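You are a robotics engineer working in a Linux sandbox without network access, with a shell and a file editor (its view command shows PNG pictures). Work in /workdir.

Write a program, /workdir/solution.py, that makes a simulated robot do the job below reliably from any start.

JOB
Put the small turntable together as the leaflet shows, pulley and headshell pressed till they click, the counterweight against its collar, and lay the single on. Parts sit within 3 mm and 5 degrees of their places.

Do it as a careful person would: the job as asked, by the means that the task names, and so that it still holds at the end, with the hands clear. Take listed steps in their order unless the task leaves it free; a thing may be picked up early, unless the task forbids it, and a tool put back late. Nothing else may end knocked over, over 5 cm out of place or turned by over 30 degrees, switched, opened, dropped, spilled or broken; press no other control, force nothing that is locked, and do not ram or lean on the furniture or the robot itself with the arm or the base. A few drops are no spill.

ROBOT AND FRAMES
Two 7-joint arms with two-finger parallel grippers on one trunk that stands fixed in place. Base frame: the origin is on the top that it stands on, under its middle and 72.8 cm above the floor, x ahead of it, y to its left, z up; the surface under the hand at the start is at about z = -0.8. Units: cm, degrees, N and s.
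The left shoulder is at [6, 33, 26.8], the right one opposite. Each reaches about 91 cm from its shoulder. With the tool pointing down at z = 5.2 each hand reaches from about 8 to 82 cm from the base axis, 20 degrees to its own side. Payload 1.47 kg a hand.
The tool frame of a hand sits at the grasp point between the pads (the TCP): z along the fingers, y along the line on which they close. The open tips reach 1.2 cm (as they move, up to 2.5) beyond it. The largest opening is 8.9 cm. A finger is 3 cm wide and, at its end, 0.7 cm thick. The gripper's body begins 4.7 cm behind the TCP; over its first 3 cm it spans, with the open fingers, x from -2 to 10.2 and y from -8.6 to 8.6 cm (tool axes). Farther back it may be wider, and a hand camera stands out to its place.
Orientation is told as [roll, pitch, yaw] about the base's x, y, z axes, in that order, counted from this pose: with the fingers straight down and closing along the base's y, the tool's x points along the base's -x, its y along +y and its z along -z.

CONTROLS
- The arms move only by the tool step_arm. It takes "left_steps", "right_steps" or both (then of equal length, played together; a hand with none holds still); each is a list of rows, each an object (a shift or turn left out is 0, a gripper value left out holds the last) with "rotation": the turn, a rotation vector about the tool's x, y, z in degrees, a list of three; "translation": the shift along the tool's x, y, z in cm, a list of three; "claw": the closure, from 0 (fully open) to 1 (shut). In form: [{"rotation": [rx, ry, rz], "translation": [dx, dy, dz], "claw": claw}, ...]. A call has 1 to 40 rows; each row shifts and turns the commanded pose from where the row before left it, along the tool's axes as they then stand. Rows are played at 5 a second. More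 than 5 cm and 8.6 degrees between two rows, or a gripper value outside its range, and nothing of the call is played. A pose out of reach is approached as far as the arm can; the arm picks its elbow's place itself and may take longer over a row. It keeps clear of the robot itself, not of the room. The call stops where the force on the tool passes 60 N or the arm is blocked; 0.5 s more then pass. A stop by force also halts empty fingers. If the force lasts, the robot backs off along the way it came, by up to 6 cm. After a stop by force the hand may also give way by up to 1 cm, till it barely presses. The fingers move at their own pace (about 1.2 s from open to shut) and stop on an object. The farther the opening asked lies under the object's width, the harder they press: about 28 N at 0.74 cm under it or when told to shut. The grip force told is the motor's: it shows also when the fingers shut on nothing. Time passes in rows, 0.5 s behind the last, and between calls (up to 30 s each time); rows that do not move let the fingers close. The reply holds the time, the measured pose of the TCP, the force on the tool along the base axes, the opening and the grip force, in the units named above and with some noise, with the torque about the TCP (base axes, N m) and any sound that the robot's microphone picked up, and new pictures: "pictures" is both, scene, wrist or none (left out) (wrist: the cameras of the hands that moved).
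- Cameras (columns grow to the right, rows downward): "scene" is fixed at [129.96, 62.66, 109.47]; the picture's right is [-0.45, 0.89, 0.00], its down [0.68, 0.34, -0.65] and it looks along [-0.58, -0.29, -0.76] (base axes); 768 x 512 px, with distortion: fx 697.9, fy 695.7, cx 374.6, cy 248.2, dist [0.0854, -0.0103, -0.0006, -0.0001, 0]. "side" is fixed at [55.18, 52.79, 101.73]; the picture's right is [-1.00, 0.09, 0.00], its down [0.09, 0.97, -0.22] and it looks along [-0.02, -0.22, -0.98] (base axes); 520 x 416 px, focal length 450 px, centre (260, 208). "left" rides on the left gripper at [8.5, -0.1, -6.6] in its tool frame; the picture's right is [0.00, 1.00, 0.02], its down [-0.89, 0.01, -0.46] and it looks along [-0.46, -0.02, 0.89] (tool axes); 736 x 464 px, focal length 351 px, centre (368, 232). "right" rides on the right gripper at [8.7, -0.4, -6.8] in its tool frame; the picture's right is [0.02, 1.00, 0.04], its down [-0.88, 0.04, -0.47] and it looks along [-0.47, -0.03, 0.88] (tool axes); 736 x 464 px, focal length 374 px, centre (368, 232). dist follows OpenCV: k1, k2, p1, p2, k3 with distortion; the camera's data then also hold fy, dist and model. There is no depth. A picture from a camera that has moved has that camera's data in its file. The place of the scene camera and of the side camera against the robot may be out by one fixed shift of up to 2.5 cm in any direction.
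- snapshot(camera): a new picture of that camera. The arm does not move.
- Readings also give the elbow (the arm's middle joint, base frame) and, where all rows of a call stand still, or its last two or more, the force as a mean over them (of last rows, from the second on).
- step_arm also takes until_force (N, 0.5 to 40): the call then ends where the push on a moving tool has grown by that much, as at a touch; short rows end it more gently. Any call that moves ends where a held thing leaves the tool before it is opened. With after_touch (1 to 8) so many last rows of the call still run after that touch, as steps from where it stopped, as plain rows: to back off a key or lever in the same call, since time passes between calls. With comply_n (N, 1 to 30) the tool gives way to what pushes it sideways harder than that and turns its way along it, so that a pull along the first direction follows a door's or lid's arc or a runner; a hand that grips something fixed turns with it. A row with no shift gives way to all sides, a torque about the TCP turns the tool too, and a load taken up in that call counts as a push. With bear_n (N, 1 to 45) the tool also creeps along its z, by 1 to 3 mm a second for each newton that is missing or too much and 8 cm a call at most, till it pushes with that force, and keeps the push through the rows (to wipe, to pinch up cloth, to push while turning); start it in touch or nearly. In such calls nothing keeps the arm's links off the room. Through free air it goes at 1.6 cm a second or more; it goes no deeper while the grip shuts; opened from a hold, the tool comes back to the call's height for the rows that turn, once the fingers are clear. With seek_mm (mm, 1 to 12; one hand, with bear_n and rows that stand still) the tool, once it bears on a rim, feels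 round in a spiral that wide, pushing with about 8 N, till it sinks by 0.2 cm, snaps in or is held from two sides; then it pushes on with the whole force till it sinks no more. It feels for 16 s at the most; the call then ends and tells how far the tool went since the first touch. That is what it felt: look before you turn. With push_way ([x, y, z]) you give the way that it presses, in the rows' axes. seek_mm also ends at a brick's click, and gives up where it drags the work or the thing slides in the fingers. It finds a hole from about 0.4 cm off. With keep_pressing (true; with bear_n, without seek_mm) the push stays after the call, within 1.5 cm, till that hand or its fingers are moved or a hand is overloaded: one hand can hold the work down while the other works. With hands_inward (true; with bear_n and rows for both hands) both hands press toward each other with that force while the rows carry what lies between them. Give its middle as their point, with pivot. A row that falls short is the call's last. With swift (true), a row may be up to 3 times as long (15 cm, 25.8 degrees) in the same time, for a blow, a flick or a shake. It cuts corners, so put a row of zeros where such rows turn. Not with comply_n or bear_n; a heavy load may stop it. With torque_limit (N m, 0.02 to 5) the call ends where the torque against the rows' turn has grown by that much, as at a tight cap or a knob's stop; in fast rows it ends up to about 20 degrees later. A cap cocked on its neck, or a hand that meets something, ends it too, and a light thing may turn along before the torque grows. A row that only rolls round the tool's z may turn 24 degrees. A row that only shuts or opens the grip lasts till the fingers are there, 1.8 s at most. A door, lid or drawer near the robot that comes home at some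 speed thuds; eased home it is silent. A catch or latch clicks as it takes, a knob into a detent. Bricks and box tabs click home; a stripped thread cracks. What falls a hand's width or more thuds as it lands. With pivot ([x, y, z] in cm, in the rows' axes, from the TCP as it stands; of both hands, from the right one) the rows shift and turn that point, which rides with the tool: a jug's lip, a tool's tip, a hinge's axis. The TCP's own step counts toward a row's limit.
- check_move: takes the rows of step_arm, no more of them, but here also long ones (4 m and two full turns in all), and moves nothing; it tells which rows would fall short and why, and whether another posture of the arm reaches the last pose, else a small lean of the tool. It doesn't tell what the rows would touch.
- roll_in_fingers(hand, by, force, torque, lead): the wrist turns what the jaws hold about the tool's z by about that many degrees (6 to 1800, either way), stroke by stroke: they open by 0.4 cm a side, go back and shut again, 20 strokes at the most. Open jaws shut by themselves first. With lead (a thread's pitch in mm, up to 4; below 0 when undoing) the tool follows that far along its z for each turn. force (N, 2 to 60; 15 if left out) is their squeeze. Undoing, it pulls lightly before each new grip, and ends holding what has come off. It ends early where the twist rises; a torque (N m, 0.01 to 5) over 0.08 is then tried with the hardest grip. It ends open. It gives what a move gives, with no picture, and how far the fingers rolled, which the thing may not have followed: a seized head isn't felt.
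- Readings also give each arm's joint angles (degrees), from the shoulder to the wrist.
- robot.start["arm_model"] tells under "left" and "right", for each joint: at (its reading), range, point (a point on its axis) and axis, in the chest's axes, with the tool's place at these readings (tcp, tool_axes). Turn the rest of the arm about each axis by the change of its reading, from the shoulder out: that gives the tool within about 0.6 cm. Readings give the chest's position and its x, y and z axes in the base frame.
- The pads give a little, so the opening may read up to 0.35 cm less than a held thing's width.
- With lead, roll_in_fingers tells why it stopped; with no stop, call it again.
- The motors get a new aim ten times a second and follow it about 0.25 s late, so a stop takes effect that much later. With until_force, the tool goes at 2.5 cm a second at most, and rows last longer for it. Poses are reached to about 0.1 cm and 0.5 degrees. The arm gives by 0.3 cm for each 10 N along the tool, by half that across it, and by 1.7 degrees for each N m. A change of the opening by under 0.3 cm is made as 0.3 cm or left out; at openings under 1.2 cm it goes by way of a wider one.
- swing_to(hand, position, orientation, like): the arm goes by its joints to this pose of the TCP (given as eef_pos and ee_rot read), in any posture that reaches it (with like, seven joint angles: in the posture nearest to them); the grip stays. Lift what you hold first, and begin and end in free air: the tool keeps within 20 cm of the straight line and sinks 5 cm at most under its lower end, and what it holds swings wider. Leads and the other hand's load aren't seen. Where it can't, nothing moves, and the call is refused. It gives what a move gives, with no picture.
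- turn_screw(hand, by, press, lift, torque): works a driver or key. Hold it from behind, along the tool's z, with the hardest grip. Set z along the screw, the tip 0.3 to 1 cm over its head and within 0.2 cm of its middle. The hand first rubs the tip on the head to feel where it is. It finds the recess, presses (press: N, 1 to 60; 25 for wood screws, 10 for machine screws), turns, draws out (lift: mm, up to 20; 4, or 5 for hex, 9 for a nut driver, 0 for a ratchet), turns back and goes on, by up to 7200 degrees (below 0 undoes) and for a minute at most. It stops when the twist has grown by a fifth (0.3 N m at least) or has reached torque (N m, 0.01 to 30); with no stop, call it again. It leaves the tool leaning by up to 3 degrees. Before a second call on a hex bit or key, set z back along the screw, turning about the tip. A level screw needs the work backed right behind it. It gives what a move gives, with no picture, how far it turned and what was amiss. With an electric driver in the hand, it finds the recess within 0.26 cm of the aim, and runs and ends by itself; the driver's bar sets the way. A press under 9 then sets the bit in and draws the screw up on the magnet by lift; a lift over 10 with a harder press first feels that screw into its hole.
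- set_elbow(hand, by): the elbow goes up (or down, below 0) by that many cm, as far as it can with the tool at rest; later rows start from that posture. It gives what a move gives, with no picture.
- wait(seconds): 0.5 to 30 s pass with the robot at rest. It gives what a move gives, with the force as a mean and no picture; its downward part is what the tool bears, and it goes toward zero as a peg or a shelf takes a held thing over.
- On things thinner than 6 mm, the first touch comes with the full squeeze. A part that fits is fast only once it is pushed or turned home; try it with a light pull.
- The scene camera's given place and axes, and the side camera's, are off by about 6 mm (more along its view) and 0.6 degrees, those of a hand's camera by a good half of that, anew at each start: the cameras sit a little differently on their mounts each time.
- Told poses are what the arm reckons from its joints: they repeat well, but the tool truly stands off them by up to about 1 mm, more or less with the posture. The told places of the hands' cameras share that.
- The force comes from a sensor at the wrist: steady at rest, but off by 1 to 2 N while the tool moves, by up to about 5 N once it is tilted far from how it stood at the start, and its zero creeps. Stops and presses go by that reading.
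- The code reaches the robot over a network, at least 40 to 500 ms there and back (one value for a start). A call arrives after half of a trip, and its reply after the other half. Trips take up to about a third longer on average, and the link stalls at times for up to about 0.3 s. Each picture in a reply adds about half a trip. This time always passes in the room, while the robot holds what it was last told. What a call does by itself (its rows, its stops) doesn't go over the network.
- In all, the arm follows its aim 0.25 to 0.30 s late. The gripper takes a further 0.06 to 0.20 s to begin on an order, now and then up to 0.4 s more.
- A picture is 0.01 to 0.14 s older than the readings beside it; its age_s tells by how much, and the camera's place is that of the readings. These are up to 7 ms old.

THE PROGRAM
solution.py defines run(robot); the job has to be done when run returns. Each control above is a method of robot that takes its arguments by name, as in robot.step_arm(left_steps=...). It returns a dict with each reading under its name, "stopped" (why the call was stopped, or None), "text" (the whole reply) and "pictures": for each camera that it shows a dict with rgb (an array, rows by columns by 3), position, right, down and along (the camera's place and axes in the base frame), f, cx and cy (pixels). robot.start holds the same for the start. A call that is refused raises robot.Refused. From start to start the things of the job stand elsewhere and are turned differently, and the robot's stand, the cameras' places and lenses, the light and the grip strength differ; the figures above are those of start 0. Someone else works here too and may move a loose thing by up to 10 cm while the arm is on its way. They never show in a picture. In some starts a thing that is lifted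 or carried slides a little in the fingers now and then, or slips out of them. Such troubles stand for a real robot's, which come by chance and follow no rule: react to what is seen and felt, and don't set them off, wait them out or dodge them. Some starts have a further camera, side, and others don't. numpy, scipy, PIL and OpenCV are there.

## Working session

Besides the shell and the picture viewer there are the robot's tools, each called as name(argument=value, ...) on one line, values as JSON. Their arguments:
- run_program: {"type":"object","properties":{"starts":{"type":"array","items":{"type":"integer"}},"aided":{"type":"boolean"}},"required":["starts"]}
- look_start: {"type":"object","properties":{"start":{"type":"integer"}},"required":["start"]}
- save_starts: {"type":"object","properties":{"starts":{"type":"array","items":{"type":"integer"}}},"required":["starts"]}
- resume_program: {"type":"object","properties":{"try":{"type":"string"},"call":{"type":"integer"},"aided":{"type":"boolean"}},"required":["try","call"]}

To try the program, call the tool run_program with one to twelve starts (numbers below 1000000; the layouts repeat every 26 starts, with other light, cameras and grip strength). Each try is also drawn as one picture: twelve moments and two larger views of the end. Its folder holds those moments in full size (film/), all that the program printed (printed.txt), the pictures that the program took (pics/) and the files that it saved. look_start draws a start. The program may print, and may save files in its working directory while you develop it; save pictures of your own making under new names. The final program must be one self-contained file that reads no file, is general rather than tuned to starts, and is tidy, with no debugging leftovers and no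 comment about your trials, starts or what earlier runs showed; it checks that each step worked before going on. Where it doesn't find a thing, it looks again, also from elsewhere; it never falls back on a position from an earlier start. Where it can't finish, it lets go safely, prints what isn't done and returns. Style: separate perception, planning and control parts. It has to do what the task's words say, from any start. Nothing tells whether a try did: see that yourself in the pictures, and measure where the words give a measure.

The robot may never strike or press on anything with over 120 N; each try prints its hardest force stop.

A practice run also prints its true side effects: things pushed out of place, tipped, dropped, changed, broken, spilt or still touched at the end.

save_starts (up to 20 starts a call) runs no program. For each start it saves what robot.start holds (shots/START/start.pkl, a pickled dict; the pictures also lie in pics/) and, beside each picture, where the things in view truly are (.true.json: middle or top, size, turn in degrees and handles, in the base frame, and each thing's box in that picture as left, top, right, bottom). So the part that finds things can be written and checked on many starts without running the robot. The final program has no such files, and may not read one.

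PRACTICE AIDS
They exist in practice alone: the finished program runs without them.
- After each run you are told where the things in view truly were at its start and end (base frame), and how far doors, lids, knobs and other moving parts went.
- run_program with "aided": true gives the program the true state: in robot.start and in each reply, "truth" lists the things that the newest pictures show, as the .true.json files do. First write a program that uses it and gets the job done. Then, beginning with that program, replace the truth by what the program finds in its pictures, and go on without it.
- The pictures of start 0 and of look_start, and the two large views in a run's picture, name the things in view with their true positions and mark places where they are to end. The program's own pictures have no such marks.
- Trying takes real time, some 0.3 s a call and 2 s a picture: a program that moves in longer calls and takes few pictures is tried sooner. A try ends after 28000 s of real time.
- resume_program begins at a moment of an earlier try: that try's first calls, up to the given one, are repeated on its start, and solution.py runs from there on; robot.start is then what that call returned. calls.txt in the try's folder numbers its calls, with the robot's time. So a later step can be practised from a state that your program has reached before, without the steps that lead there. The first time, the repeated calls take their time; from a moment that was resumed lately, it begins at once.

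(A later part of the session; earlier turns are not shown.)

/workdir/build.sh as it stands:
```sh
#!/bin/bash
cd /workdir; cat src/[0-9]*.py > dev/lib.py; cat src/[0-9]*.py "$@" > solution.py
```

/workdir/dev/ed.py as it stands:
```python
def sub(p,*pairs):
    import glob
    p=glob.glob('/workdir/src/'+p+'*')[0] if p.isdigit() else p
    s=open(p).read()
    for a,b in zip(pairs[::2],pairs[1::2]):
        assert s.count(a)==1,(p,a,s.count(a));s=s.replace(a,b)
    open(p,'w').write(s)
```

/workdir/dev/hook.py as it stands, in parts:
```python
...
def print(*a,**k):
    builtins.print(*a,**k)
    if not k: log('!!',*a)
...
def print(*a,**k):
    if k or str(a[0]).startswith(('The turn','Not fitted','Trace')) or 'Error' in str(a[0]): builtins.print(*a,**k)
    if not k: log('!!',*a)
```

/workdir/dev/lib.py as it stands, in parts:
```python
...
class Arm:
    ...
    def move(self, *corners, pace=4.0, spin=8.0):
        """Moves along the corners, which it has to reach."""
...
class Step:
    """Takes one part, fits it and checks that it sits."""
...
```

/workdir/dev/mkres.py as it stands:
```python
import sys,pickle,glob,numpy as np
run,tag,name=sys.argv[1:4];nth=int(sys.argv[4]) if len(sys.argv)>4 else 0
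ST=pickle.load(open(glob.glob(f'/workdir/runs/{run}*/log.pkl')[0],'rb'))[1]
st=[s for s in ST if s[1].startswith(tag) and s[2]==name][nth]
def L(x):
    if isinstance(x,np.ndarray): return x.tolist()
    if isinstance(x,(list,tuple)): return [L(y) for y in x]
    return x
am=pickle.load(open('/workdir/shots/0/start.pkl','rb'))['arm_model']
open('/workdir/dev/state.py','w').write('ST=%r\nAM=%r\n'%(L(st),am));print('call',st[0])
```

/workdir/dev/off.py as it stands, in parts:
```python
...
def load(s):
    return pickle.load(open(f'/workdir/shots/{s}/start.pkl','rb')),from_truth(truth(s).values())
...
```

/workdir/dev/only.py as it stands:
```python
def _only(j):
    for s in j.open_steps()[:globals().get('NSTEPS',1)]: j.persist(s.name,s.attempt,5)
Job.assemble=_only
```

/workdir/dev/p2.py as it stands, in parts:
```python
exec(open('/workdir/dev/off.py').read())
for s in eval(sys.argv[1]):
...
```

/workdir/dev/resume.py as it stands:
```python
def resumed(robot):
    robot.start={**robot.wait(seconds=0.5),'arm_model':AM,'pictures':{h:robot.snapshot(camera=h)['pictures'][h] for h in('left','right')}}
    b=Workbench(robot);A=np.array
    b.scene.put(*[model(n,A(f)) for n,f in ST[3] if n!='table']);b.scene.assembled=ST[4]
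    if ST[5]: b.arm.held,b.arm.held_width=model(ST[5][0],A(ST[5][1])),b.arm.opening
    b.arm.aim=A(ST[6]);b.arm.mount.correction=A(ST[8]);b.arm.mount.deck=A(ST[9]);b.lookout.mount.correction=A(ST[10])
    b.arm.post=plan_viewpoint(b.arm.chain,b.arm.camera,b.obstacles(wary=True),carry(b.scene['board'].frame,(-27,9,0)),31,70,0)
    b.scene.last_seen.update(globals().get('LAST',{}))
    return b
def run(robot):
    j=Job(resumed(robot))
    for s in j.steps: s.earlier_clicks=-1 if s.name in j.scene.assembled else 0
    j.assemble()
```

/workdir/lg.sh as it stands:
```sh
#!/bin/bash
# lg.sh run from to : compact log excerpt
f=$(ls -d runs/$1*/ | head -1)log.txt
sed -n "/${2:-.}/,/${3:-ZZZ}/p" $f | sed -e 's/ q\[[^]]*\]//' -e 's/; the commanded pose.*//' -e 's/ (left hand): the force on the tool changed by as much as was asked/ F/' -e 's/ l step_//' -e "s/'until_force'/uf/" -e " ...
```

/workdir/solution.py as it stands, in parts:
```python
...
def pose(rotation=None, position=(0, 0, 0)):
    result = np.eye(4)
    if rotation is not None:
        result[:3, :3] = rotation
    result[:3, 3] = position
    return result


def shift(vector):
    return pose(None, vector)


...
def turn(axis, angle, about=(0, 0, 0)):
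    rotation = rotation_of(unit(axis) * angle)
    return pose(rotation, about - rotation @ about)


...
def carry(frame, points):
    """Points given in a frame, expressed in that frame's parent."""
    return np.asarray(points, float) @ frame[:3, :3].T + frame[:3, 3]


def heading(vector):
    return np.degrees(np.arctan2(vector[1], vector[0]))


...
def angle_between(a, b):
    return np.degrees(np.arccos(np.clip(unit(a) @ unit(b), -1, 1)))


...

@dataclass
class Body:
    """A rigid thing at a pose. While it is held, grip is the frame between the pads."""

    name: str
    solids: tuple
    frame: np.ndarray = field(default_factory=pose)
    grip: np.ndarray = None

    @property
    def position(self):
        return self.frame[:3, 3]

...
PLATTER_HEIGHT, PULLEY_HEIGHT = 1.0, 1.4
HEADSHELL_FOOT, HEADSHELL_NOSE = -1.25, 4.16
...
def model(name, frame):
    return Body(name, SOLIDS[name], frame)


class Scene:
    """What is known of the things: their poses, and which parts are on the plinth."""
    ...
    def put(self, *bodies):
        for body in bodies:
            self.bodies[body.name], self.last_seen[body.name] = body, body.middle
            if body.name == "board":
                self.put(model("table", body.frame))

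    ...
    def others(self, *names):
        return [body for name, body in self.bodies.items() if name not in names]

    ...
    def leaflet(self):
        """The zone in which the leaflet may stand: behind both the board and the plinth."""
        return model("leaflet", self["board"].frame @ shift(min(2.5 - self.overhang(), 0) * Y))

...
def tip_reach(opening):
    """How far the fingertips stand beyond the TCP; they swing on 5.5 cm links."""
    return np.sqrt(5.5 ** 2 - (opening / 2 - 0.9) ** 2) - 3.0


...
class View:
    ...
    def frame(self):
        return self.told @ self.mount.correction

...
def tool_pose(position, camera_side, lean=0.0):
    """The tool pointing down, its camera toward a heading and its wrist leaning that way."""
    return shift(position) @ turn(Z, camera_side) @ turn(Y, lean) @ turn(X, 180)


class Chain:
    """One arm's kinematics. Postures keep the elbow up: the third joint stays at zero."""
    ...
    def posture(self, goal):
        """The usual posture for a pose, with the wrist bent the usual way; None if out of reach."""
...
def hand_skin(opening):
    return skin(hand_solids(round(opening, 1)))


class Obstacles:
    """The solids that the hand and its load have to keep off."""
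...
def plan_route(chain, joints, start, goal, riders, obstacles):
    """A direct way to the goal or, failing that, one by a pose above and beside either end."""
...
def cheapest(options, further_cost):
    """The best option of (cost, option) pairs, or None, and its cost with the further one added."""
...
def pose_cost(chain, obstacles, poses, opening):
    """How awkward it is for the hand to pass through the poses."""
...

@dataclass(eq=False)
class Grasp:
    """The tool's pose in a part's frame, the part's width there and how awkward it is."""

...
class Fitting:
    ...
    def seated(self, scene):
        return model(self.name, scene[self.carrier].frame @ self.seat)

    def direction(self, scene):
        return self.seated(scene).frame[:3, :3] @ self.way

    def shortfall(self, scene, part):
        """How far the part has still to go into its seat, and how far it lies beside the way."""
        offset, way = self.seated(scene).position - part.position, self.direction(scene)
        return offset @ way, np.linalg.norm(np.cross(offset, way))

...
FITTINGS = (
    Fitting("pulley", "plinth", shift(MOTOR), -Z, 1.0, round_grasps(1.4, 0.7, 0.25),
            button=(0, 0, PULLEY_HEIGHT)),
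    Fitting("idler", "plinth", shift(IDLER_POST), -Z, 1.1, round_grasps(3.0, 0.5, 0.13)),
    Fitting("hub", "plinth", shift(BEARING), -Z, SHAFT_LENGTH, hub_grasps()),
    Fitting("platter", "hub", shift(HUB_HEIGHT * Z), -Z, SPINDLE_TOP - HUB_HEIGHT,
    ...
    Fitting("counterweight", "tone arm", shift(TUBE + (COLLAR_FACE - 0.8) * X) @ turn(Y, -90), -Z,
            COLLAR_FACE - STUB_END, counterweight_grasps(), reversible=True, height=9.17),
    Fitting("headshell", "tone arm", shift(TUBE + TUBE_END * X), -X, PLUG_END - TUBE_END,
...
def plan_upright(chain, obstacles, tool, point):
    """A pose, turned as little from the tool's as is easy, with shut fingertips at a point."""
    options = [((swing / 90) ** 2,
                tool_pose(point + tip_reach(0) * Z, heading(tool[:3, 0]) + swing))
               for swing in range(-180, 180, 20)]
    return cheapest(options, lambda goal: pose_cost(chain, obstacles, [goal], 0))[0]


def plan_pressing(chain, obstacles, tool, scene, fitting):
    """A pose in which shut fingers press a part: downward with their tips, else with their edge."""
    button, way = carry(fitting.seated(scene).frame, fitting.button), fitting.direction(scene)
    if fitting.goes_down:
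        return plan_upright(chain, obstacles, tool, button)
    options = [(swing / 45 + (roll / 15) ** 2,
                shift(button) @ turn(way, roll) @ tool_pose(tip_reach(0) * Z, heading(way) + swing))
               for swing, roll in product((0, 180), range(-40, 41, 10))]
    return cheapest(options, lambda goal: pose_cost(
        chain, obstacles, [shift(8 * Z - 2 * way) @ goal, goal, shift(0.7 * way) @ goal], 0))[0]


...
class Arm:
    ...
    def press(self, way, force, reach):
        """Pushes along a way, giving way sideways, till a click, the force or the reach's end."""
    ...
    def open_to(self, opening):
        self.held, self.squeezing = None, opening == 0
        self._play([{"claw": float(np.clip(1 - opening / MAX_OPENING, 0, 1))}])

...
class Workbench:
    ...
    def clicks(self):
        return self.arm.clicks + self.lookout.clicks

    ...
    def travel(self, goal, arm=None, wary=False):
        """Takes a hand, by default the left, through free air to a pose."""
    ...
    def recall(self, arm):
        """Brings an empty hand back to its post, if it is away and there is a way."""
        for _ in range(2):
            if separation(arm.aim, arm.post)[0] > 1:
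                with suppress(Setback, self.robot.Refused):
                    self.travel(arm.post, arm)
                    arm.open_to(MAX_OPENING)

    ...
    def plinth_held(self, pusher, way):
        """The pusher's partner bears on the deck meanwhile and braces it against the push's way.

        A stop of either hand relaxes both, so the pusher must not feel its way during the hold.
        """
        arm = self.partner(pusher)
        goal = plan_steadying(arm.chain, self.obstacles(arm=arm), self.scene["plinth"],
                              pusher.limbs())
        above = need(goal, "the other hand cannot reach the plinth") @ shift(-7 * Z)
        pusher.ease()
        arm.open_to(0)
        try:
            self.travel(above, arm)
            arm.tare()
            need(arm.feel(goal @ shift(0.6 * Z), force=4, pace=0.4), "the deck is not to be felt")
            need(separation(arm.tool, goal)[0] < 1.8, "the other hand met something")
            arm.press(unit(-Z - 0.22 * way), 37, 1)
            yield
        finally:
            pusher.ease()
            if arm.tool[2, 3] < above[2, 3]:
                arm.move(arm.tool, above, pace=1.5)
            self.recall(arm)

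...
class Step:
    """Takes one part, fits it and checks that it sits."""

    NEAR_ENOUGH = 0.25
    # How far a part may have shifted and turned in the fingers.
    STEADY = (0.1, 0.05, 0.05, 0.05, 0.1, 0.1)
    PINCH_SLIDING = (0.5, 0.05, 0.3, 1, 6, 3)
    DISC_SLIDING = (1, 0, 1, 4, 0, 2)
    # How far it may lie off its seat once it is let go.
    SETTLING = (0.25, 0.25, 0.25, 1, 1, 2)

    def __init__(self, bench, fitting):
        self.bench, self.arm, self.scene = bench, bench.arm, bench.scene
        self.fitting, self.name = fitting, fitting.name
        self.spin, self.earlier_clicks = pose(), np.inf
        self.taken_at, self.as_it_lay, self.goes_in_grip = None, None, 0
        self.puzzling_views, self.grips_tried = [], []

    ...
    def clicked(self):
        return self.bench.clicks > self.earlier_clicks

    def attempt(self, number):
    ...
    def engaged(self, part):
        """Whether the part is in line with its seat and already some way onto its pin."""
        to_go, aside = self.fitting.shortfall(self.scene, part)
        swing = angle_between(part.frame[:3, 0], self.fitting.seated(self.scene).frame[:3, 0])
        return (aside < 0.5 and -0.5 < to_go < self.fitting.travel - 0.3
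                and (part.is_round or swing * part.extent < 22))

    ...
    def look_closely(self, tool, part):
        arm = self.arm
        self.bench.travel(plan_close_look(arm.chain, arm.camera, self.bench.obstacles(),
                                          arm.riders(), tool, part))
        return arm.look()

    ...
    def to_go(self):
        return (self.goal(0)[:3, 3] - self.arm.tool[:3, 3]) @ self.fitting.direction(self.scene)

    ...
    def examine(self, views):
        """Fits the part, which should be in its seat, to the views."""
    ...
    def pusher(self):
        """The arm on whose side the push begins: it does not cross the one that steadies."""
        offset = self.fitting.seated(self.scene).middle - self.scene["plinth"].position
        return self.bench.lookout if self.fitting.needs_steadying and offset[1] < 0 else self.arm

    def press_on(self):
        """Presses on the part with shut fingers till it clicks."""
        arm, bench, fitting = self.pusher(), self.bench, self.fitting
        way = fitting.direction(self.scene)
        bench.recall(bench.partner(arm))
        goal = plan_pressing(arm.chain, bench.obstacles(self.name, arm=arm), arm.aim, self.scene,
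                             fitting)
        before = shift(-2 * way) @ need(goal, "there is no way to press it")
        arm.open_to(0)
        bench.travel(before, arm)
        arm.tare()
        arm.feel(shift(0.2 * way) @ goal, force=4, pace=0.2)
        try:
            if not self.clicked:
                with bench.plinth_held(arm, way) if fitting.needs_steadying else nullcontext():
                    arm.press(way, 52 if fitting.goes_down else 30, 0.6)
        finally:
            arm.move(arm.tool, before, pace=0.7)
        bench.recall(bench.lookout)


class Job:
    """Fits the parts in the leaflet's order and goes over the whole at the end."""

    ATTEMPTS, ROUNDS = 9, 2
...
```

```bash
cd /workdir && ./build.sh; W=135 ./lg.sh 063_start441 "offer counterweight" "take headshell" | grep -v "^-- meas\|~ turn\|~ red\|~ teal" | sed 's/ r\[[^]]*\]//' | tail -42
```

```text
  ~ counterweight [40.5, 36.2, 5.8] -> [62.6, 11.6, 16.4] -68.0 90
  #203 403.9 36  p[63.19,11.77,18.69] F[0.2,0.8,-0.2] w2.41 
  #204 405.4 l swing 0  p[63.12,11.72,18.6] F[0.1,0.7,0.0] w2.41 
  ~ counterweight [62.5, 11.5, 16.3] -> [64.2, 10.0, 17.2] -87.0 90
  #205 407.3 5  p[64.87,9.97,19.44] F[0.1,0.3,-0.1] w2.41 
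best_fit: 0.63 counterweight [64.24 10.01 17.2 ] tilt 90.1 yaw -82.6 ERR [0.04 0.01 0.  ] (tilt 90 yaw -87.0) 
wide_fit: 0.69 counterweight [64.16 10.   17.26] tilt 92.5 yaw -25.3 ERR [-0.04  0.    0.06] (tilt 90 yaw -87.0) 
measure_load: counterweight [64.24 10.01 17.2 ] tilt 90.1 yaw -82.6 ERR [0.04 0.01 0.  ] (tilt 90 yaw -87.0) | held [1.18 0.02 2.  ] [-
best_fit: 0.85 plinth [52.41 18.17  5.22] tilt 1.4 yaw -86.9 ERR [0.01 0.07 0.02] (tilt 1 yaw -87.0) 
  ~ counterweight [64.2, 10.0, 17.2] -> [65.0, 9.2, 9.2] -87.0 90
  #207 410.1 5  p[65.6,9.2,11.39] F[0.2,0.4,-0.4] w2.41 
best_fit: 0.69 counterweight [64.97  9.23  9.16] tilt 90.1 yaw -82.5 ERR [-0.03  0.03  0.06] (tilt 90 yaw -87.0) 
wide_fit: 0.72 counterweight [64.92  9.23  9.19] tilt 92.5 yaw -25.5 ERR [-0.08  0.03  0.09] (tilt 90 yaw -87.0) 
measure_load: counterweight [64.97  9.23  9.16] tilt 90.1 yaw -82.5 ERR [-0.03  0.03  0.06] (tilt 90 yaw -87.0) | held [1.18 0.01 2.  ]
best_fit: 0.73 plinth [52.39 18.17  5.29] tilt 1.3 yaw -87.0 ERR [-0.01  0.07  0.09] (tilt 1 yaw -87.0) 
best_fit: 0.77 tone arm [55.11  8.7   8.32] tilt 1.2 yaw -177.1 ERR [ 0.01 -0.   -0.08] (tilt 90 yaw -87.0) 
  ~ counterweight [65.0, 9.2, 9.1] -> [64.2, 9.2, 9.3] -88.0 91
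  #209 412.4 2  p[64.78,9.16,11.55] F[0.2,0.5,0.0] w2.41 
  #210 413.4 1  p[64.78,9.15,11.53] F[0.1,0.6,-0.1] w2.41 
-- push_home counterweight @210
  #211 414.7 3  p[64.78,9.15,11.54] F[0.1,0.5,-0.1] w2.41 
reckoned_rise: 0.00 
  #212 415.8 1  p[64.78,9.15,11.54] F[0.2,0.4,0.1] w2.41 
to_go: 2.69 
  ~ counterweight [64.2, 9.2, 9.3] -> [61.5, 9.0, 9.5] -88.0 91
  #213 422.8 31 {uf: 4} p[62.12,8.95,11.73] F[2.0,1.2,0.1] w2.41 
to_go: 0.02 
  #214 423.8 1  p[62.1,8.96,11.74] F[3.7,0.3,-0.2] w2.41 
  #215 424.8 1  p[62.08,8.96,11.74] F[4.6,0.7,0.4] w2.41 
to_go: -0.02 
  #216 426.4 3  p[62.15,8.92,11.85] F[0.2,0.7,-0.6] w2.41 
-- let_go counterweight @216
  ~ counterweight [61.5, 8.9, 9.6] -> [61.6, 9.0, 9.3] -87.0 90
  #217 427.8 1  p[62.19,8.95,11.89] F[0.2,0.6,0.3] w3.39 
  #218 430.0 7  p[61.09,8.86,15.77] F[0.2,0.4,0.4] w3.39 
best_fit: 0.83 plinth [52.41 18.15  5.24] tilt 1.2 yaw -86.9 ERR [0.01 0.05 0.04] (tilt 1 yaw -87.0) 
best_fit: 0.78 tone arm [55.15  8.69  8.29] tilt 1.2 yaw -177.0 ERR [ 0.05 -0.01 -0.11] (tilt 90 yaw -87.0) 
wide_fit: 0.65 counterweight [61.61  9.01  9.23] tilt 89.4 yaw -116.6 ERR [ 0.01  0.01 -0.07] (tilt 90 yaw -87.0) 
sits: True [0.08 0.02] 
==== -- attempt 0 headshell @219 rss 258
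sits: False [13.67 26.72] 
-- take headshell @219
```

```bash
cd /workdir && for f in runs/0{3,4,5,6}*/log.txt; do awk '/-- let_go counterweight/{g=1} g&&/^sits/{print $3; g=0}' $f; done | tr -d '[' | awk 'NF' | sort -n | tr '\n' ' '; echo; for f in runs/0{3,4,5,6}*/log.txt; do awk '/-- push_home counterweight/{g=1} g&&/^to_go/{t=$2} g&&/-- let_go/{print t; g=0}' $f; done | sort -n | tr '\n' ' '; echo; grep -n "COLLAR_FACE\|STUB_END" src/12_models.py; grep -n "def hand_solids" -A22 src/12_models.py; grep -n "def tip_reach" -A5 src/*.py;  grep -n "def tool_pose" -A6 src/*.py; grep -n "button\|needs_steadying" src/*.py | cut -c1-150
```

```text
-0.07 -0.07 -0.04 -0.04 -0.04 -0.03 -0.03 -0.02 -0.02 -0.02 -0.01 -0.01 -0.01 -0.01 -0.01 -0.01 -0.01 -0.01 -0. -0. -0. 0.01 0.01 0.01 0.01 0.01 0.02 0.02 0.02 0.02 0.02 0.02 0.02 0.03 0.03 0.03 0.03 0.03 0.03 0.03 0.03 0.04 0.04 0.04 0.05 0.06 0.07 0.07 0.07 0.08 0.08 0.08 0.08 0.1 0.11 0.11 0.12 
-0.15 -0.14 -0.12 -0.10 -0.10 -0.10 -0.10 -0.09 -0.09 -0.09 -0.09 -0.09 -0.08 -0.08 -0.07 -0.07 -0.07 -0.07 -0.07 -0.07 -0.07 -0.06 -0.05 -0.05 -0.04 -0.04 -0.04 -0.04 -0.04 -0.04 -0.03 -0.03 -0.03 -0.03 -0.03 -0.02 -0.02 -0.02 -0.02 -0.02 -0.01 -0.01 -0.00 -0.00 -0.00 0.00 0.00 0.01 0.01 0.01 0.02 0.02 0.03 0.04 0.04 0.04 0.05 
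14:COLLAR_FACE, STUB_END, TUBE_END, PLUG_END = -1.6, -4.0, 11.2, 12.0
73:        Rod(TUBE, X, (COLLAR_FACE, 0), 0.6, "black"),
74:        Rod(TUBE, X, (STUB_END, 0), 0.35, "steel", 0.1),
177:def hand_solids(opening):
178-    """The fingers (first six), then the knuckles, housing, camera and wrist, in the tool frame."""
179-    pad, tip = opening / 2, tip_reach(opening)
180-    knuckle = np.interp(opening, (0, 2.2, 5.3, MAX_OPENING), (5.1, 6.15, 7.5, 8.6))
181-    knuckle_z = np.interp(opening, (0, 2.2, 5.3, MAX_OPENING), (-4.0, -4.3, -5.1, -6.5))
182-    pieces = [((-1.5, pad, tip - 3.9), (1.5, pad + 0.65, tip)),
183-              ((-1.0, pad + 0.6, tip - 3.9), (1.0, pad + 1.35, tip - 1.15)),
184-              ((-1.7, pad + 0.3, -5.0), (1.7, pad + 1.8, tip - 3.9)),
185-              ((-1.5, pad + 1.5, -6.0), (1.5, pad + 3.0, tip - 5.4)),
186-              ((-1.0, 3.0, -8.0), (1.0, knuckle, knuckle_z))]
187-    boxes = [(np.multiply(low, (1, side, 1)), np.multiply(high, (1, side, 1)))
188-             for low, high in pieces for side in (-1, 1)]
189-    boxes += [((-2.4, -5.15, -15), (3.9, 5.15, -4.7)), ((-5.8, -2.2, -15), (-2.0, 2.2, -7.8)),
190-              ((6.8, -2.6, -10.5), (12.0, 2.6, -5.6)), ((3.5, -1.0, -13), (8.0, 1.0, -9.0)),
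191-              ((-4.0, -4.0, -30), (4.0, 4.0, -15))]
192-    return tuple(Block(low, high, "black", traced=False) for low, high in boxes)
193-
194-
src/12_models.py:171:def tip_reach(opening):
src/12_models.py-172-    """How far the fingertips stand beyond the TCP; they swing on 5.5 cm links."""
src/12_models.py-173-    return np.sqrt(5.5 ** 2 - (opening / 2 - 0.9) ** 2) - 3.0
src/12_models.py-174-
src/12_models.py-175-
src/12_models.py-176-@lru_cache(maxsize=None)
src/40_kinematics.py:6:def tool_pose(position, camera_side, lean=0.0):
src/40_kinematics.py-7-    """The tool pointing down, its camera toward a heading and its wrist leaning that way."""
src/40_kinematics.py-8-    return shift(position) @ turn(Z, camera_side) @ turn(Y, lean) @ turn(X, 180)
src/40_kinematics.py-9-
src/40_kinematics.py-10-
src/40_kinematics.py-11-class Chain:
src/40_kinematics.py-12-    """One arm's kinematics. Postures keep the elbow up: the third joint stays at zero."""
src/45_grasps.py:118:    A part that clicks home has a button: where shut fingertips stand to press it.
src/45_grasps.py:130:    button: tuple = ()
src/45_grasps.py:145:    def needs_steadying(self):
src/45_grasps.py:147:        return bool(self.button) and not self.goes_down
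src/45_grasps.py:171:            button=(0, 0, PULLEY_HEIGHT)),
src/45_grasps.py:181:            headshell_grasps(), spin_step=360, button=(HEADSHELL_NOSE + 1.5, 0, -0.5), height=9.27),
src/47_handling.py:11:        crowds_right_arm = max(path[0][1, 2], 0) if fitting.needs_steadying else 0
src/47_handling.py:191:    button, way = carry(fitting.seated(scene).frame, fitting.button), fitting.direction(scene)
src/47_handling.py:193:        return plan_upright(chain, obstacles, tool, button)
src/47_handling.py:195:                shift(button) @ turn(way, roll) @ tool_pose(tip_reach(0) * Z, heading(way) + swing))
src/80_job.py:74:        if self.fitting.button:
src/80_job.py:86:        return (self.fitting.button and not self.clicked
src/80_job.py:318:            stiff = not self.clicked if fitting.button else self.to_go() > 0.2
src/80_job.py:342:        return self.bench.lookout if self.fitting.needs_steadying and offset[1] < 0 else self.arm
src/80_job.py:358:                with bench.plinth_held(arm, way) if fitting.needs_steadying else nullcontext():
```

```bash
cd /workdir && cat > /tmp/e.py <<'EOF'
exec(open('dev/ed.py').read())
sub('45', '''@dataclass(eq=False)
class Fitting:
''', '''@dataclass
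class Push:
    """How to press a part home: where the fingertips stand (own axes), how hard, how far open."""

    point: tuple
    force: float
    opening: float = 0.0


@dataclass(eq=False)
class Fitting:
''', '''    A part that clicks home has a button: where shut fingertips stand to press it.
    One that goes on sideways does so at a known height over the board.
''', '''    A part that goes on sideways does so at a known height over the board.
''', '''    button: tuple = ()
''', '''    push: Push = None
    clicks: bool = False
''', 'return bool(self.button) and not', 'return self.clicks and not',
'button=(0, 0, PULLEY_HEIGHT)),', 'push=Push((0, 0, PULLEY_HEIGHT), 52), clicks=True),',
'''reversible=True, height=9.17),''', '''reversible=True, height=9.17,
            push=Push((-0.5, 0, 2.3), 5, opening=1.3)),''',
'''spin_step=360, button=(HEADSHELL_NOSE + 1.5, 0, -0.5), height=9.27),''', '''spin_step=360, height=9.27,
            push=Push((HEADSHELL_NOSE + 1.5, 0, -0.5), 30), clicks=True),''')
sub('47', '''    """A pose in which shut fingers press a part: downward with their tips, else with their edge."""
    button, way = carry(fitting.seated(scene).frame, fitting.button), fitting.direction(scene)
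    if fitting.goes_down:
        return plan_upright(chain, obstacles, tool, button)
    options = [(swing / 45 + (roll / 15) ** 2,
                shift(button) @ turn(way, roll) @ tool_pose(tip_reach(0) * Z, heading(way) + swing))
               for swing, roll in product((0, 180), range(-40, 41, 10))]
    return cheapest(options, lambda goal: pose_cost(
        chain, obstacles, [shift(8 * Z - 2 * way) @ goal, goal, shift(0.7 * way) @ goal], 0))[0]
''', '''    """A pose in which the fingers press a part: downward with their tips, else with their edge."""
    point, way = carry(fitting.seated(scene).frame, fitting.push.point), fitting.direction(scene)
    if fitting.goes_down:
        return plan_upright(chain, obstacles, tool, point)

    def effort(goal):
        path = [shift(8 * Z - 2 * way) @ goal, goal, shift(0.7 * way) @ goal]
        return pose_cost(chain, obstacles, path, fitting.push.opening)

    options = [(swing / 45 + (roll / 15) ** 2,
                shift(point) @ turn(way, roll) @ tool_pose(tip_reach(0) * Z, heading(way) + swing))
               for swing, roll in product((0, 180), range(-40, 41, 10))]
    return cheapest(options, effort)[0]
''')
sub('80', '''    NEAR_ENOUGH = 0.25
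''', '''    NEAR_ENOUGH, TOUCHING = 0.25, 0.1
''', '''        self.spin, self.earlier_clicks = pose(), np.inf
''', '''        self.spin, self.earlier_clicks, self.pressed = pose(), np.inf, False
''', '''        return self.bench.clicks > self.earlier_clicks
''', '''        return self.fitting.clicks and self.bench.clicks > self.earlier_clicks
''', '''        if self.fitting.button:
''', '''        if self.fitting.clicks:
''', '''        return (self.fitting.button and not self.clicked
                and self.name in self.scene and self.engaged(self.scene[self.name]))
''', '''        fitting, scene = self.fitting, self.scene
        if not (fitting.push and self.name in scene and self.engaged(scene[self.name])):
            return False
        if fitting.clicks:
            return not self.clicked
        return not self.pressed and fitting.shortfall(scene, scene[self.name])[0] > self.TOUCHING
''', 'if fitting.button else self.to_go()', 'if fitting.clicks else self.to_go()',
'''        """Presses on the part with shut fingers till it clicks."""
        arm, bench, fitting = self.pusher(), self.bench, self.fitting
        way = fitting.direction(self.scene)
''', '''        """Presses on the part with the fingertips till it clicks or meets its stop."""
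        arm, bench, fitting = self.pusher(), self.bench, self.fitting
        way, self.pressed = fitting.direction(self.scene), True
''', '''        arm.open_to(0)
        bench.travel(before, arm)
''', '''        arm.open_to(fitting.push.opening)
        bench.travel(before, arm)
''', 'arm.press(way, 52 if fitting.goes_down else 30, 0.6)', 'arm.press(way, fitting.push.force, 0.6)',
'''        bench.recall(bench.lookout)


''', '''        bench.recall(bench.lookout)
        if not fitting.clicks:
            self.examine([self.look_closely(goal, fitting.seated(self.scene))])


''')
EOF
python3 /tmp/e.py && ./build.sh && awk 'length>100' solution.py; grep -c button solution.py; echo "Step.TOUCHING=-1" > dev/nudge.py; cat > /tmp/t.py <<'EOF'
exec(open('/workdir/dev/off.py').read())
for s in range(26):
    d,B=load(s);S=Scene();S.put(*B.values());L=Chain(d,'left')
    for f in FITTINGS[:6]: S.put(f.seated(S));S.assembled.append(f.name)
    tr=[model('mast',pose()),model('pillar',shift((6,33,0))),S.leaflet()];way=f.direction(S)
    G=plan_pressing(L,Obstacles([*S.others(f.name),*tr]),pose(),S,f)
    if G is None: print(s,'none',end='; ');continue
    ob=Obstacles([*S.others(),*tr]);A=f.seated(S).frame@f.grasps[0].tool@shift(-4*Z)
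    r=plan_route(L,L.posture(A),A,shift(-2*way)@G,hand_skin(1.3),ob)
    print(s,'%.0f/%.0f'%(angle_between(G[:3,2],-Z),angle_between(G[:3,0],way)),r and len(r),end='; ')
EOF
python3 /tmp/t.py; ./build.sh dev/dbg.py dev/nudge.py dev/hook.py
```

```text
0
0 0/0 5; 1 0/0 5; 2 0/0 5; 3 0/0 5; 4 0/0 5; 5 0/0 5; 6 0/0 5; 7 0/0 5; 8 0/0 5; 9 0/0 5; 10 0/0 5; 11 0/0 5; 12 0/0 5; 13 0/0 5; 14 0/0 5; 15 0/0 5; 16 0/0 5; 17 0/0 5; 18 0/0 5; 19 0/0 5; 20 0/0 5; 21 0/0 5; 22 0/0 5; 23 0/0 5; 24 0/0 5; 25 0/0 5; 
```

```bash
cd /workdir && cat > dev/nudge.py <<'EOF'
_lg0=Step.let_go
def _lg1(s):
    if s.name=='counterweight' and not s.pressed: s.arm.move(shift(-0.3*s.fitting.direction(s.scene))@s.arm.aim,pace=0.1)
    return _lg0(s)
Step.let_go=_lg1
EOF
python3 dev/mkres.py 063_start441 push_home counterweight && ./build.sh dev/dbg.py dev/state.py dev/resume.py dev/only.py dev/nudge.py dev/hook.py
```

```text
call 210
```

```bash
cd /workdir && cat dev/nudge.py && cat dev/only.py && cat dev/hook.py && cat build.sh && diff -r src dev/src_062; wc -l src/*
```

```text
_lg0=Step.let_go
def _lg1(s):
    if s.name=='counterweight' and not s.pressed: s.arm.move(shift(-0.3*s.fitting.direction(s.scene))@s.arm.aim,pace=0.1)
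    return _lg0(s)
Step.let_go=_lg1
def _only(j):
    for s in j.open_steps()[:globals().get('NSTEPS',1)]: j.persist(s.name,s.attempt,5)
Job.assemble=_only
# ---- dev hooks: log what the program decides
import traceback,resource
SPY=None;STATES=[]
def centre_of(b):
    c={'hub':1.1*Z,'tone arm':(4,0,1.5),'headshell':(2.1,.7,-.17),'plinth':4.9*Z}.get(b.name)
    return b.middle if c is None else carry(b.frame,c)
def vs(b):
    t=[v for k,v in SPY.truth.items() if NAMES.get(k)==b.name]
    s='%s %s tilt %.1f yaw %.1f'%(b.name,centre_of(b),angle_between(b.up,Z),heading(b.frame[:3,0]))
    return s+(' ERR %s (tilt %s yaw %s)'%(centre_of(b)-t[0]['centre'],t[0].get('tilt'),t[0].get('yaw')) if t else '')
def hook(owner,name,after=None,before=None):
    f=globals()[name] if owner is None else getattr(owner,name)
    def g(*a,**k):
        if before: log(before(*a,**k))
        t=time.time();r=f(*a,**k)
        if after: log(name+':',after(r,*a,**k),'(%.0fs)'%(time.time()-t) if time.time()-t>3 and owner is None else '')
        return r
    if owner is None: globals()[name]=g
    else: setattr(owner,name,g)
def keep(s,tag):
    STATES.append((SPY.n,tag,s.name,[(b.name,b.frame) for b in s.scene.others()],list(s.scene.assembled),s.arm.held and (s.arm.held.name,s.arm.held.frame),s.arm.aim,s.arm.tool,s.arm.mount.correction,s.arm.mount.deck,s.bench.lookout.mount.correction,s.bench.lookout.tool))
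    return '-- %s %s @%d'%(tag,s.name,SPY.n)
hook(Step,'attempt',before=lambda s,n:'==== '+keep(s,'attempt %d'%n)+' rss %d'%(resource.getrusage(0).ru_maxrss/1024))
for m in ('take','turn_over','offer','push_home','let_go','put_back','press_on'): hook(Step,m,before=lambda s,*a,m=m:keep(s,m))
hook(Step,'track_part',lambda r,*a:vs(r))
hook(Step,'measure_load',lambda r,s,*a:'%s | held %s %s'%(vs(s.arm.load()),s.arm.held.middle,s.arm.held.up),lambda s,*a:keep(s,'measure')+' held %s'%s.arm.held.middle)
hook(Step,'reckoned_rise',lambda r,*a:'%.2f'%r)
hook(Step,'to_go',lambda r,*a:'%.2f'%r)
hook(Step,'sits',lambda r,s:'%s %s'%(r,np.round(s.fitting.shortfall(s.scene,s.scene[s.name]),2) if s.name in s.scene else ''))
_bf,_wf=best_fit,wide_fit
hook(None,'best_fit',lambda r,*a:'%.2f %s'%(r[1],vs(r[0])))
def wide_fit(*a):
    global best_fit
    h,best_fit=best_fit,_bf
    try: return _wf(*a)
    finally: best_fit=h
hook(None,'wide_fit',lambda r,*a:'%.2f %s'%(r[1],vs(r[0])))
hook(Job,'inspect',before=lambda j,v:'==== '+keep(j.steps[-1],'inspect'))
import builtins
def print(*a,**k):
    builtins.print(*a,**k)
    if not k: log('!!',*a)
hook(None,'find_plinth',lambda r,*a:r and vs(r))
hook(None,'find_small_part',lambda r,n,*a:n+' '+str(r and vs(r)))
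hook(None,'find_disc',lambda r,n,*a:n+' '+str(r and vs(r)))
hook(None,'plan_picking',lambda r,c,o,s,f,t:r and 'grasp %d side %.0f cost %.1f'%(f.grasps.index(r[1]) if r[1] in f.grasps else -1,heading((r[0].frame@r[1].tool)[:3,0]),grasp_cost(c,o,*r)))
_run=run
def run(robot):
    global SPY
    SPY=Spy(robot)
    try: _run(SPY)
    except Exception: log(traceback.format_exc());print(traceback.format_exc()[-500:])
    finally: dump_views(STATES)
def print(*a,**k):
    if k or str(a[0]).startswith(('The turn','Not fitted','Trace')) or 'Error' in str(a[0]): builtins.print(*a,**k)
    if not k: log('!!',*a)
#!/bin/bash
cd /workdir; cat src/[0-9]*.py > dev/lib.py; cat src/[0-9]*.py "$@" > solution.py
diff -r src/45_grasps.py dev/src_062/45_grasps.py
113,121d112
< @dataclass
< class Push:
<     """How to press a part home: where the fingertips stand (own axes), how hard, how far open."""
< 
<     point: tuple
<     force: float
<     opening: float = 0.0
< 
< 
127c118,119
<     A part that goes on sideways does so at a known height over the board.
---
>     A part that clicks home has a button: where shut fingertips stand to press it.
>     One that goes on sideways does so at a known height over the board.
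138,139c130
<     push: Push = None
<     clicks: bool = False
---
>     button: tuple = ()
156c147
<         return self.clicks and not self.goes_down
---
>         return bool(self.button) and not self.goes_down
180c171
<             push=Push((0, 0, PULLEY_HEIGHT), 52), clicks=True),
---
>             button=(0, 0, PULLEY_HEIGHT)),
188,189c179
<             COLLAR_FACE - STUB_END, counterweight_grasps(), reversible=True, height=9.17,
<             push=Push((-0.5, 0, 2.3), 5, opening=1.3)),
---
>             COLLAR_FACE - STUB_END, counterweight_grasps(), reversible=True, height=9.17),
191,192c181
<             headshell_grasps(), spin_step=360, height=9.27,
<             push=Push((HEADSHELL_NOSE + 1.5, 0, -0.5), 30), clicks=True),
---
>             headshell_grasps(), spin_step=360, button=(HEADSHELL_NOSE + 1.5, 0, -0.5), height=9.27),
diff -r src/47_handling.py dev/src_062/47_handling.py
190,191c190,191
<     """A pose in which the fingers press a part: downward with their tips, else with their edge."""
<     point, way = carry(fitting.seated(scene).frame, fitting.push.point), fitting.direction(scene)
---
>     """A pose in which shut fingers press a part: downward with their tips, else with their edge."""
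>     button, way = carry(fitting.seated(scene).frame, fitting.button), fitting.direction(scene)
193,198c193
<         return plan_upright(chain, obstacles, tool, point)
< 
<     def effort(goal):
<         path = [shift(8 * Z - 2 * way) @ goal, goal, shift(0.7 * way) @ goal]
<         return pose_cost(chain, obstacles, path, fitting.push.opening)
< 
---
>         return plan_upright(chain, obstacles, tool, button)
200c195
<                 shift(point) @ turn(way, roll) @ tool_pose(tip_reach(0) * Z, heading(way) + swing))
---
>                 shift(button) @ turn(way, roll) @ tool_pose(tip_reach(0) * Z, heading(way) + swing))
202c197,198
<     return cheapest(options, effort)[0]
---
>     return cheapest(options, lambda goal: pose_cost(
>         chain, obstacles, [shift(8 * Z - 2 * way) @ goal, goal, shift(0.7 * way) @ goal], 0))[0]
diff -r src/80_job.py dev/src_062/80_job.py
9c9
<     NEAR_ENOUGH, TOUCHING = 0.25, 0.1
---
>     NEAR_ENOUGH = 0.25
20c20
<         self.spin, self.earlier_clicks, self.pressed = pose(), np.inf, False
---
>         self.spin, self.earlier_clicks = pose(), np.inf
26c26
<         return self.fitting.clicks and self.bench.clicks > self.earlier_clicks
---
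>         return self.bench.clicks > self.earlier_clicks
74c74
<         if self.fitting.clicks:
---
>         if self.fitting.button:
86,91c86,87
<         fitting, scene = self.fitting, self.scene
<         if not (fitting.push and self.name in scene and self.engaged(scene[self.name])):
<             return False
<         if fitting.clicks:
<             return not self.clicked
<         return not self.pressed and fitting.shortfall(scene, scene[self.name])[0] > self.TOUCHING
---
>         return (self.fitting.button and not self.clicked
>                 and self.name in self.scene and self.engaged(self.scene[self.name]))
322c318
<             stiff = not self.clicked if fitting.clicks else self.to_go() > 0.2
---
>             stiff = not self.clicked if fitting.button else self.to_go() > 0.2
349c345
<         """Presses on the part with the fingertips till it clicks or meets its stop."""
---
>         """Presses on the part with shut fingers till it clicks."""
351c347
<         way, self.pressed = fitting.direction(self.scene), True
---
>         way = fitting.direction(self.scene)
356c352
<         arm.open_to(fitting.push.opening)
---
>         arm.open_to(0)
363c359
<                     arm.press(way, fitting.push.force, 0.6)
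---
>                     arm.press(way, 52 if fitting.goes_down else 30, 0.6)
367,368d362
<         if not fitting.clicks:
<             self.examine([self.look_closely(goal, fitting.seated(self.scene))])
   100 src/00_head.py
   191 src/10_solids.py
   194 src/12_models.py
   286 src/20_vision.py
    64 src/30_search.py
   257 src/32_parts.py
    93 src/34_layout.py
   207 src/40_kinematics.py
    65 src/42_views.py
   199 src/45_grasps.py
   228 src/47_handling.py
   188 src/60_arm.py
   200 src/70_cell.py
   421 src/80_job.py
  2693 total
```

resume_program(try="063_start441", call=210, aided=true)

```text
start 441: the program ran to its end; ended at 459 s after 28 calls; force stops 0; side effects: none; picture: runs/064_start441/film.png
truly, at the start (base frame, cm): turntable plinth middle [52.4, 18.1, 5.2], turned -87.0 degrees; idler wheel middle [64.6, 42.4, 0.6], turned -37.0 degrees; platter hub middle [80.2, 36.5, 3.2], turned -83.0 degrees; teal platter middle [28.3, 20.3, 3.3], turned 67.0 degrees; tone arm middle [16.0, 24.3, 4.7], turned -176.0 degrees; counterweight middle [40.6, 36.2, 1.8], turned -176.0 degrees; centre adaptor middle [68.9, 39.3, 1.3], turned 80.0 degrees; vinyl single middle [78.2, 23.7, 3.1], turned -16.0 degrees; motor pulley middle [53.1, 36.3, 1.3], turned 65.0 degrees; headshell middle [31.0, 34.0, 1.6], turned -128.0 degrees; leaflet middle [50.1, -9.5, 12.9], turned -178.0 degrees; red work board middle [52.2, 25.7, 2.9], turned -176.0 degrees
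truly, at the end (base frame, cm): turntable plinth middle [52.4, 18.2, 5.2], turned -87.0 degrees; idler wheel middle [49.6, 24.9, 6.9], turned -26.0 degrees; platter hub middle [52.2, 21.6, 7.2], turned 164.0 degrees; teal platter middle [52.2, 21.6, 8.2], turned 105.0 degrees; tone arm middle [55.0, 8.7, 8.4], turned -87.0 degrees; counterweight middle [61.4, 9.0, 9.3], turned -87.0 degrees; centre adaptor middle [68.9, 39.3, 1.3], turned 80.0 degrees; vinyl single middle [78.2, 23.7, 3.1], turned -16.0 degrees; headshell middle [31.0, 34.0, 1.6], turned -128.0 degrees; leaflet middle [50.1, -9.5, 12.9], turned -178.0 degrees; red work board middle [52.2, 25.7, 2.9], turned -176.0 degrees; blue shorts middle [100.4, -3.7, 2.9], its own corners (two of the hem, then the upper outer ends) [[95.7, -2.7, -0.2], [97.9, -15.2, -0.2], [108.8, -14.9, 0.3], [110.2, -1.6, -0.1]], the middle of its top edge [103.5, -11.2, -0.2], 18% lying open
```

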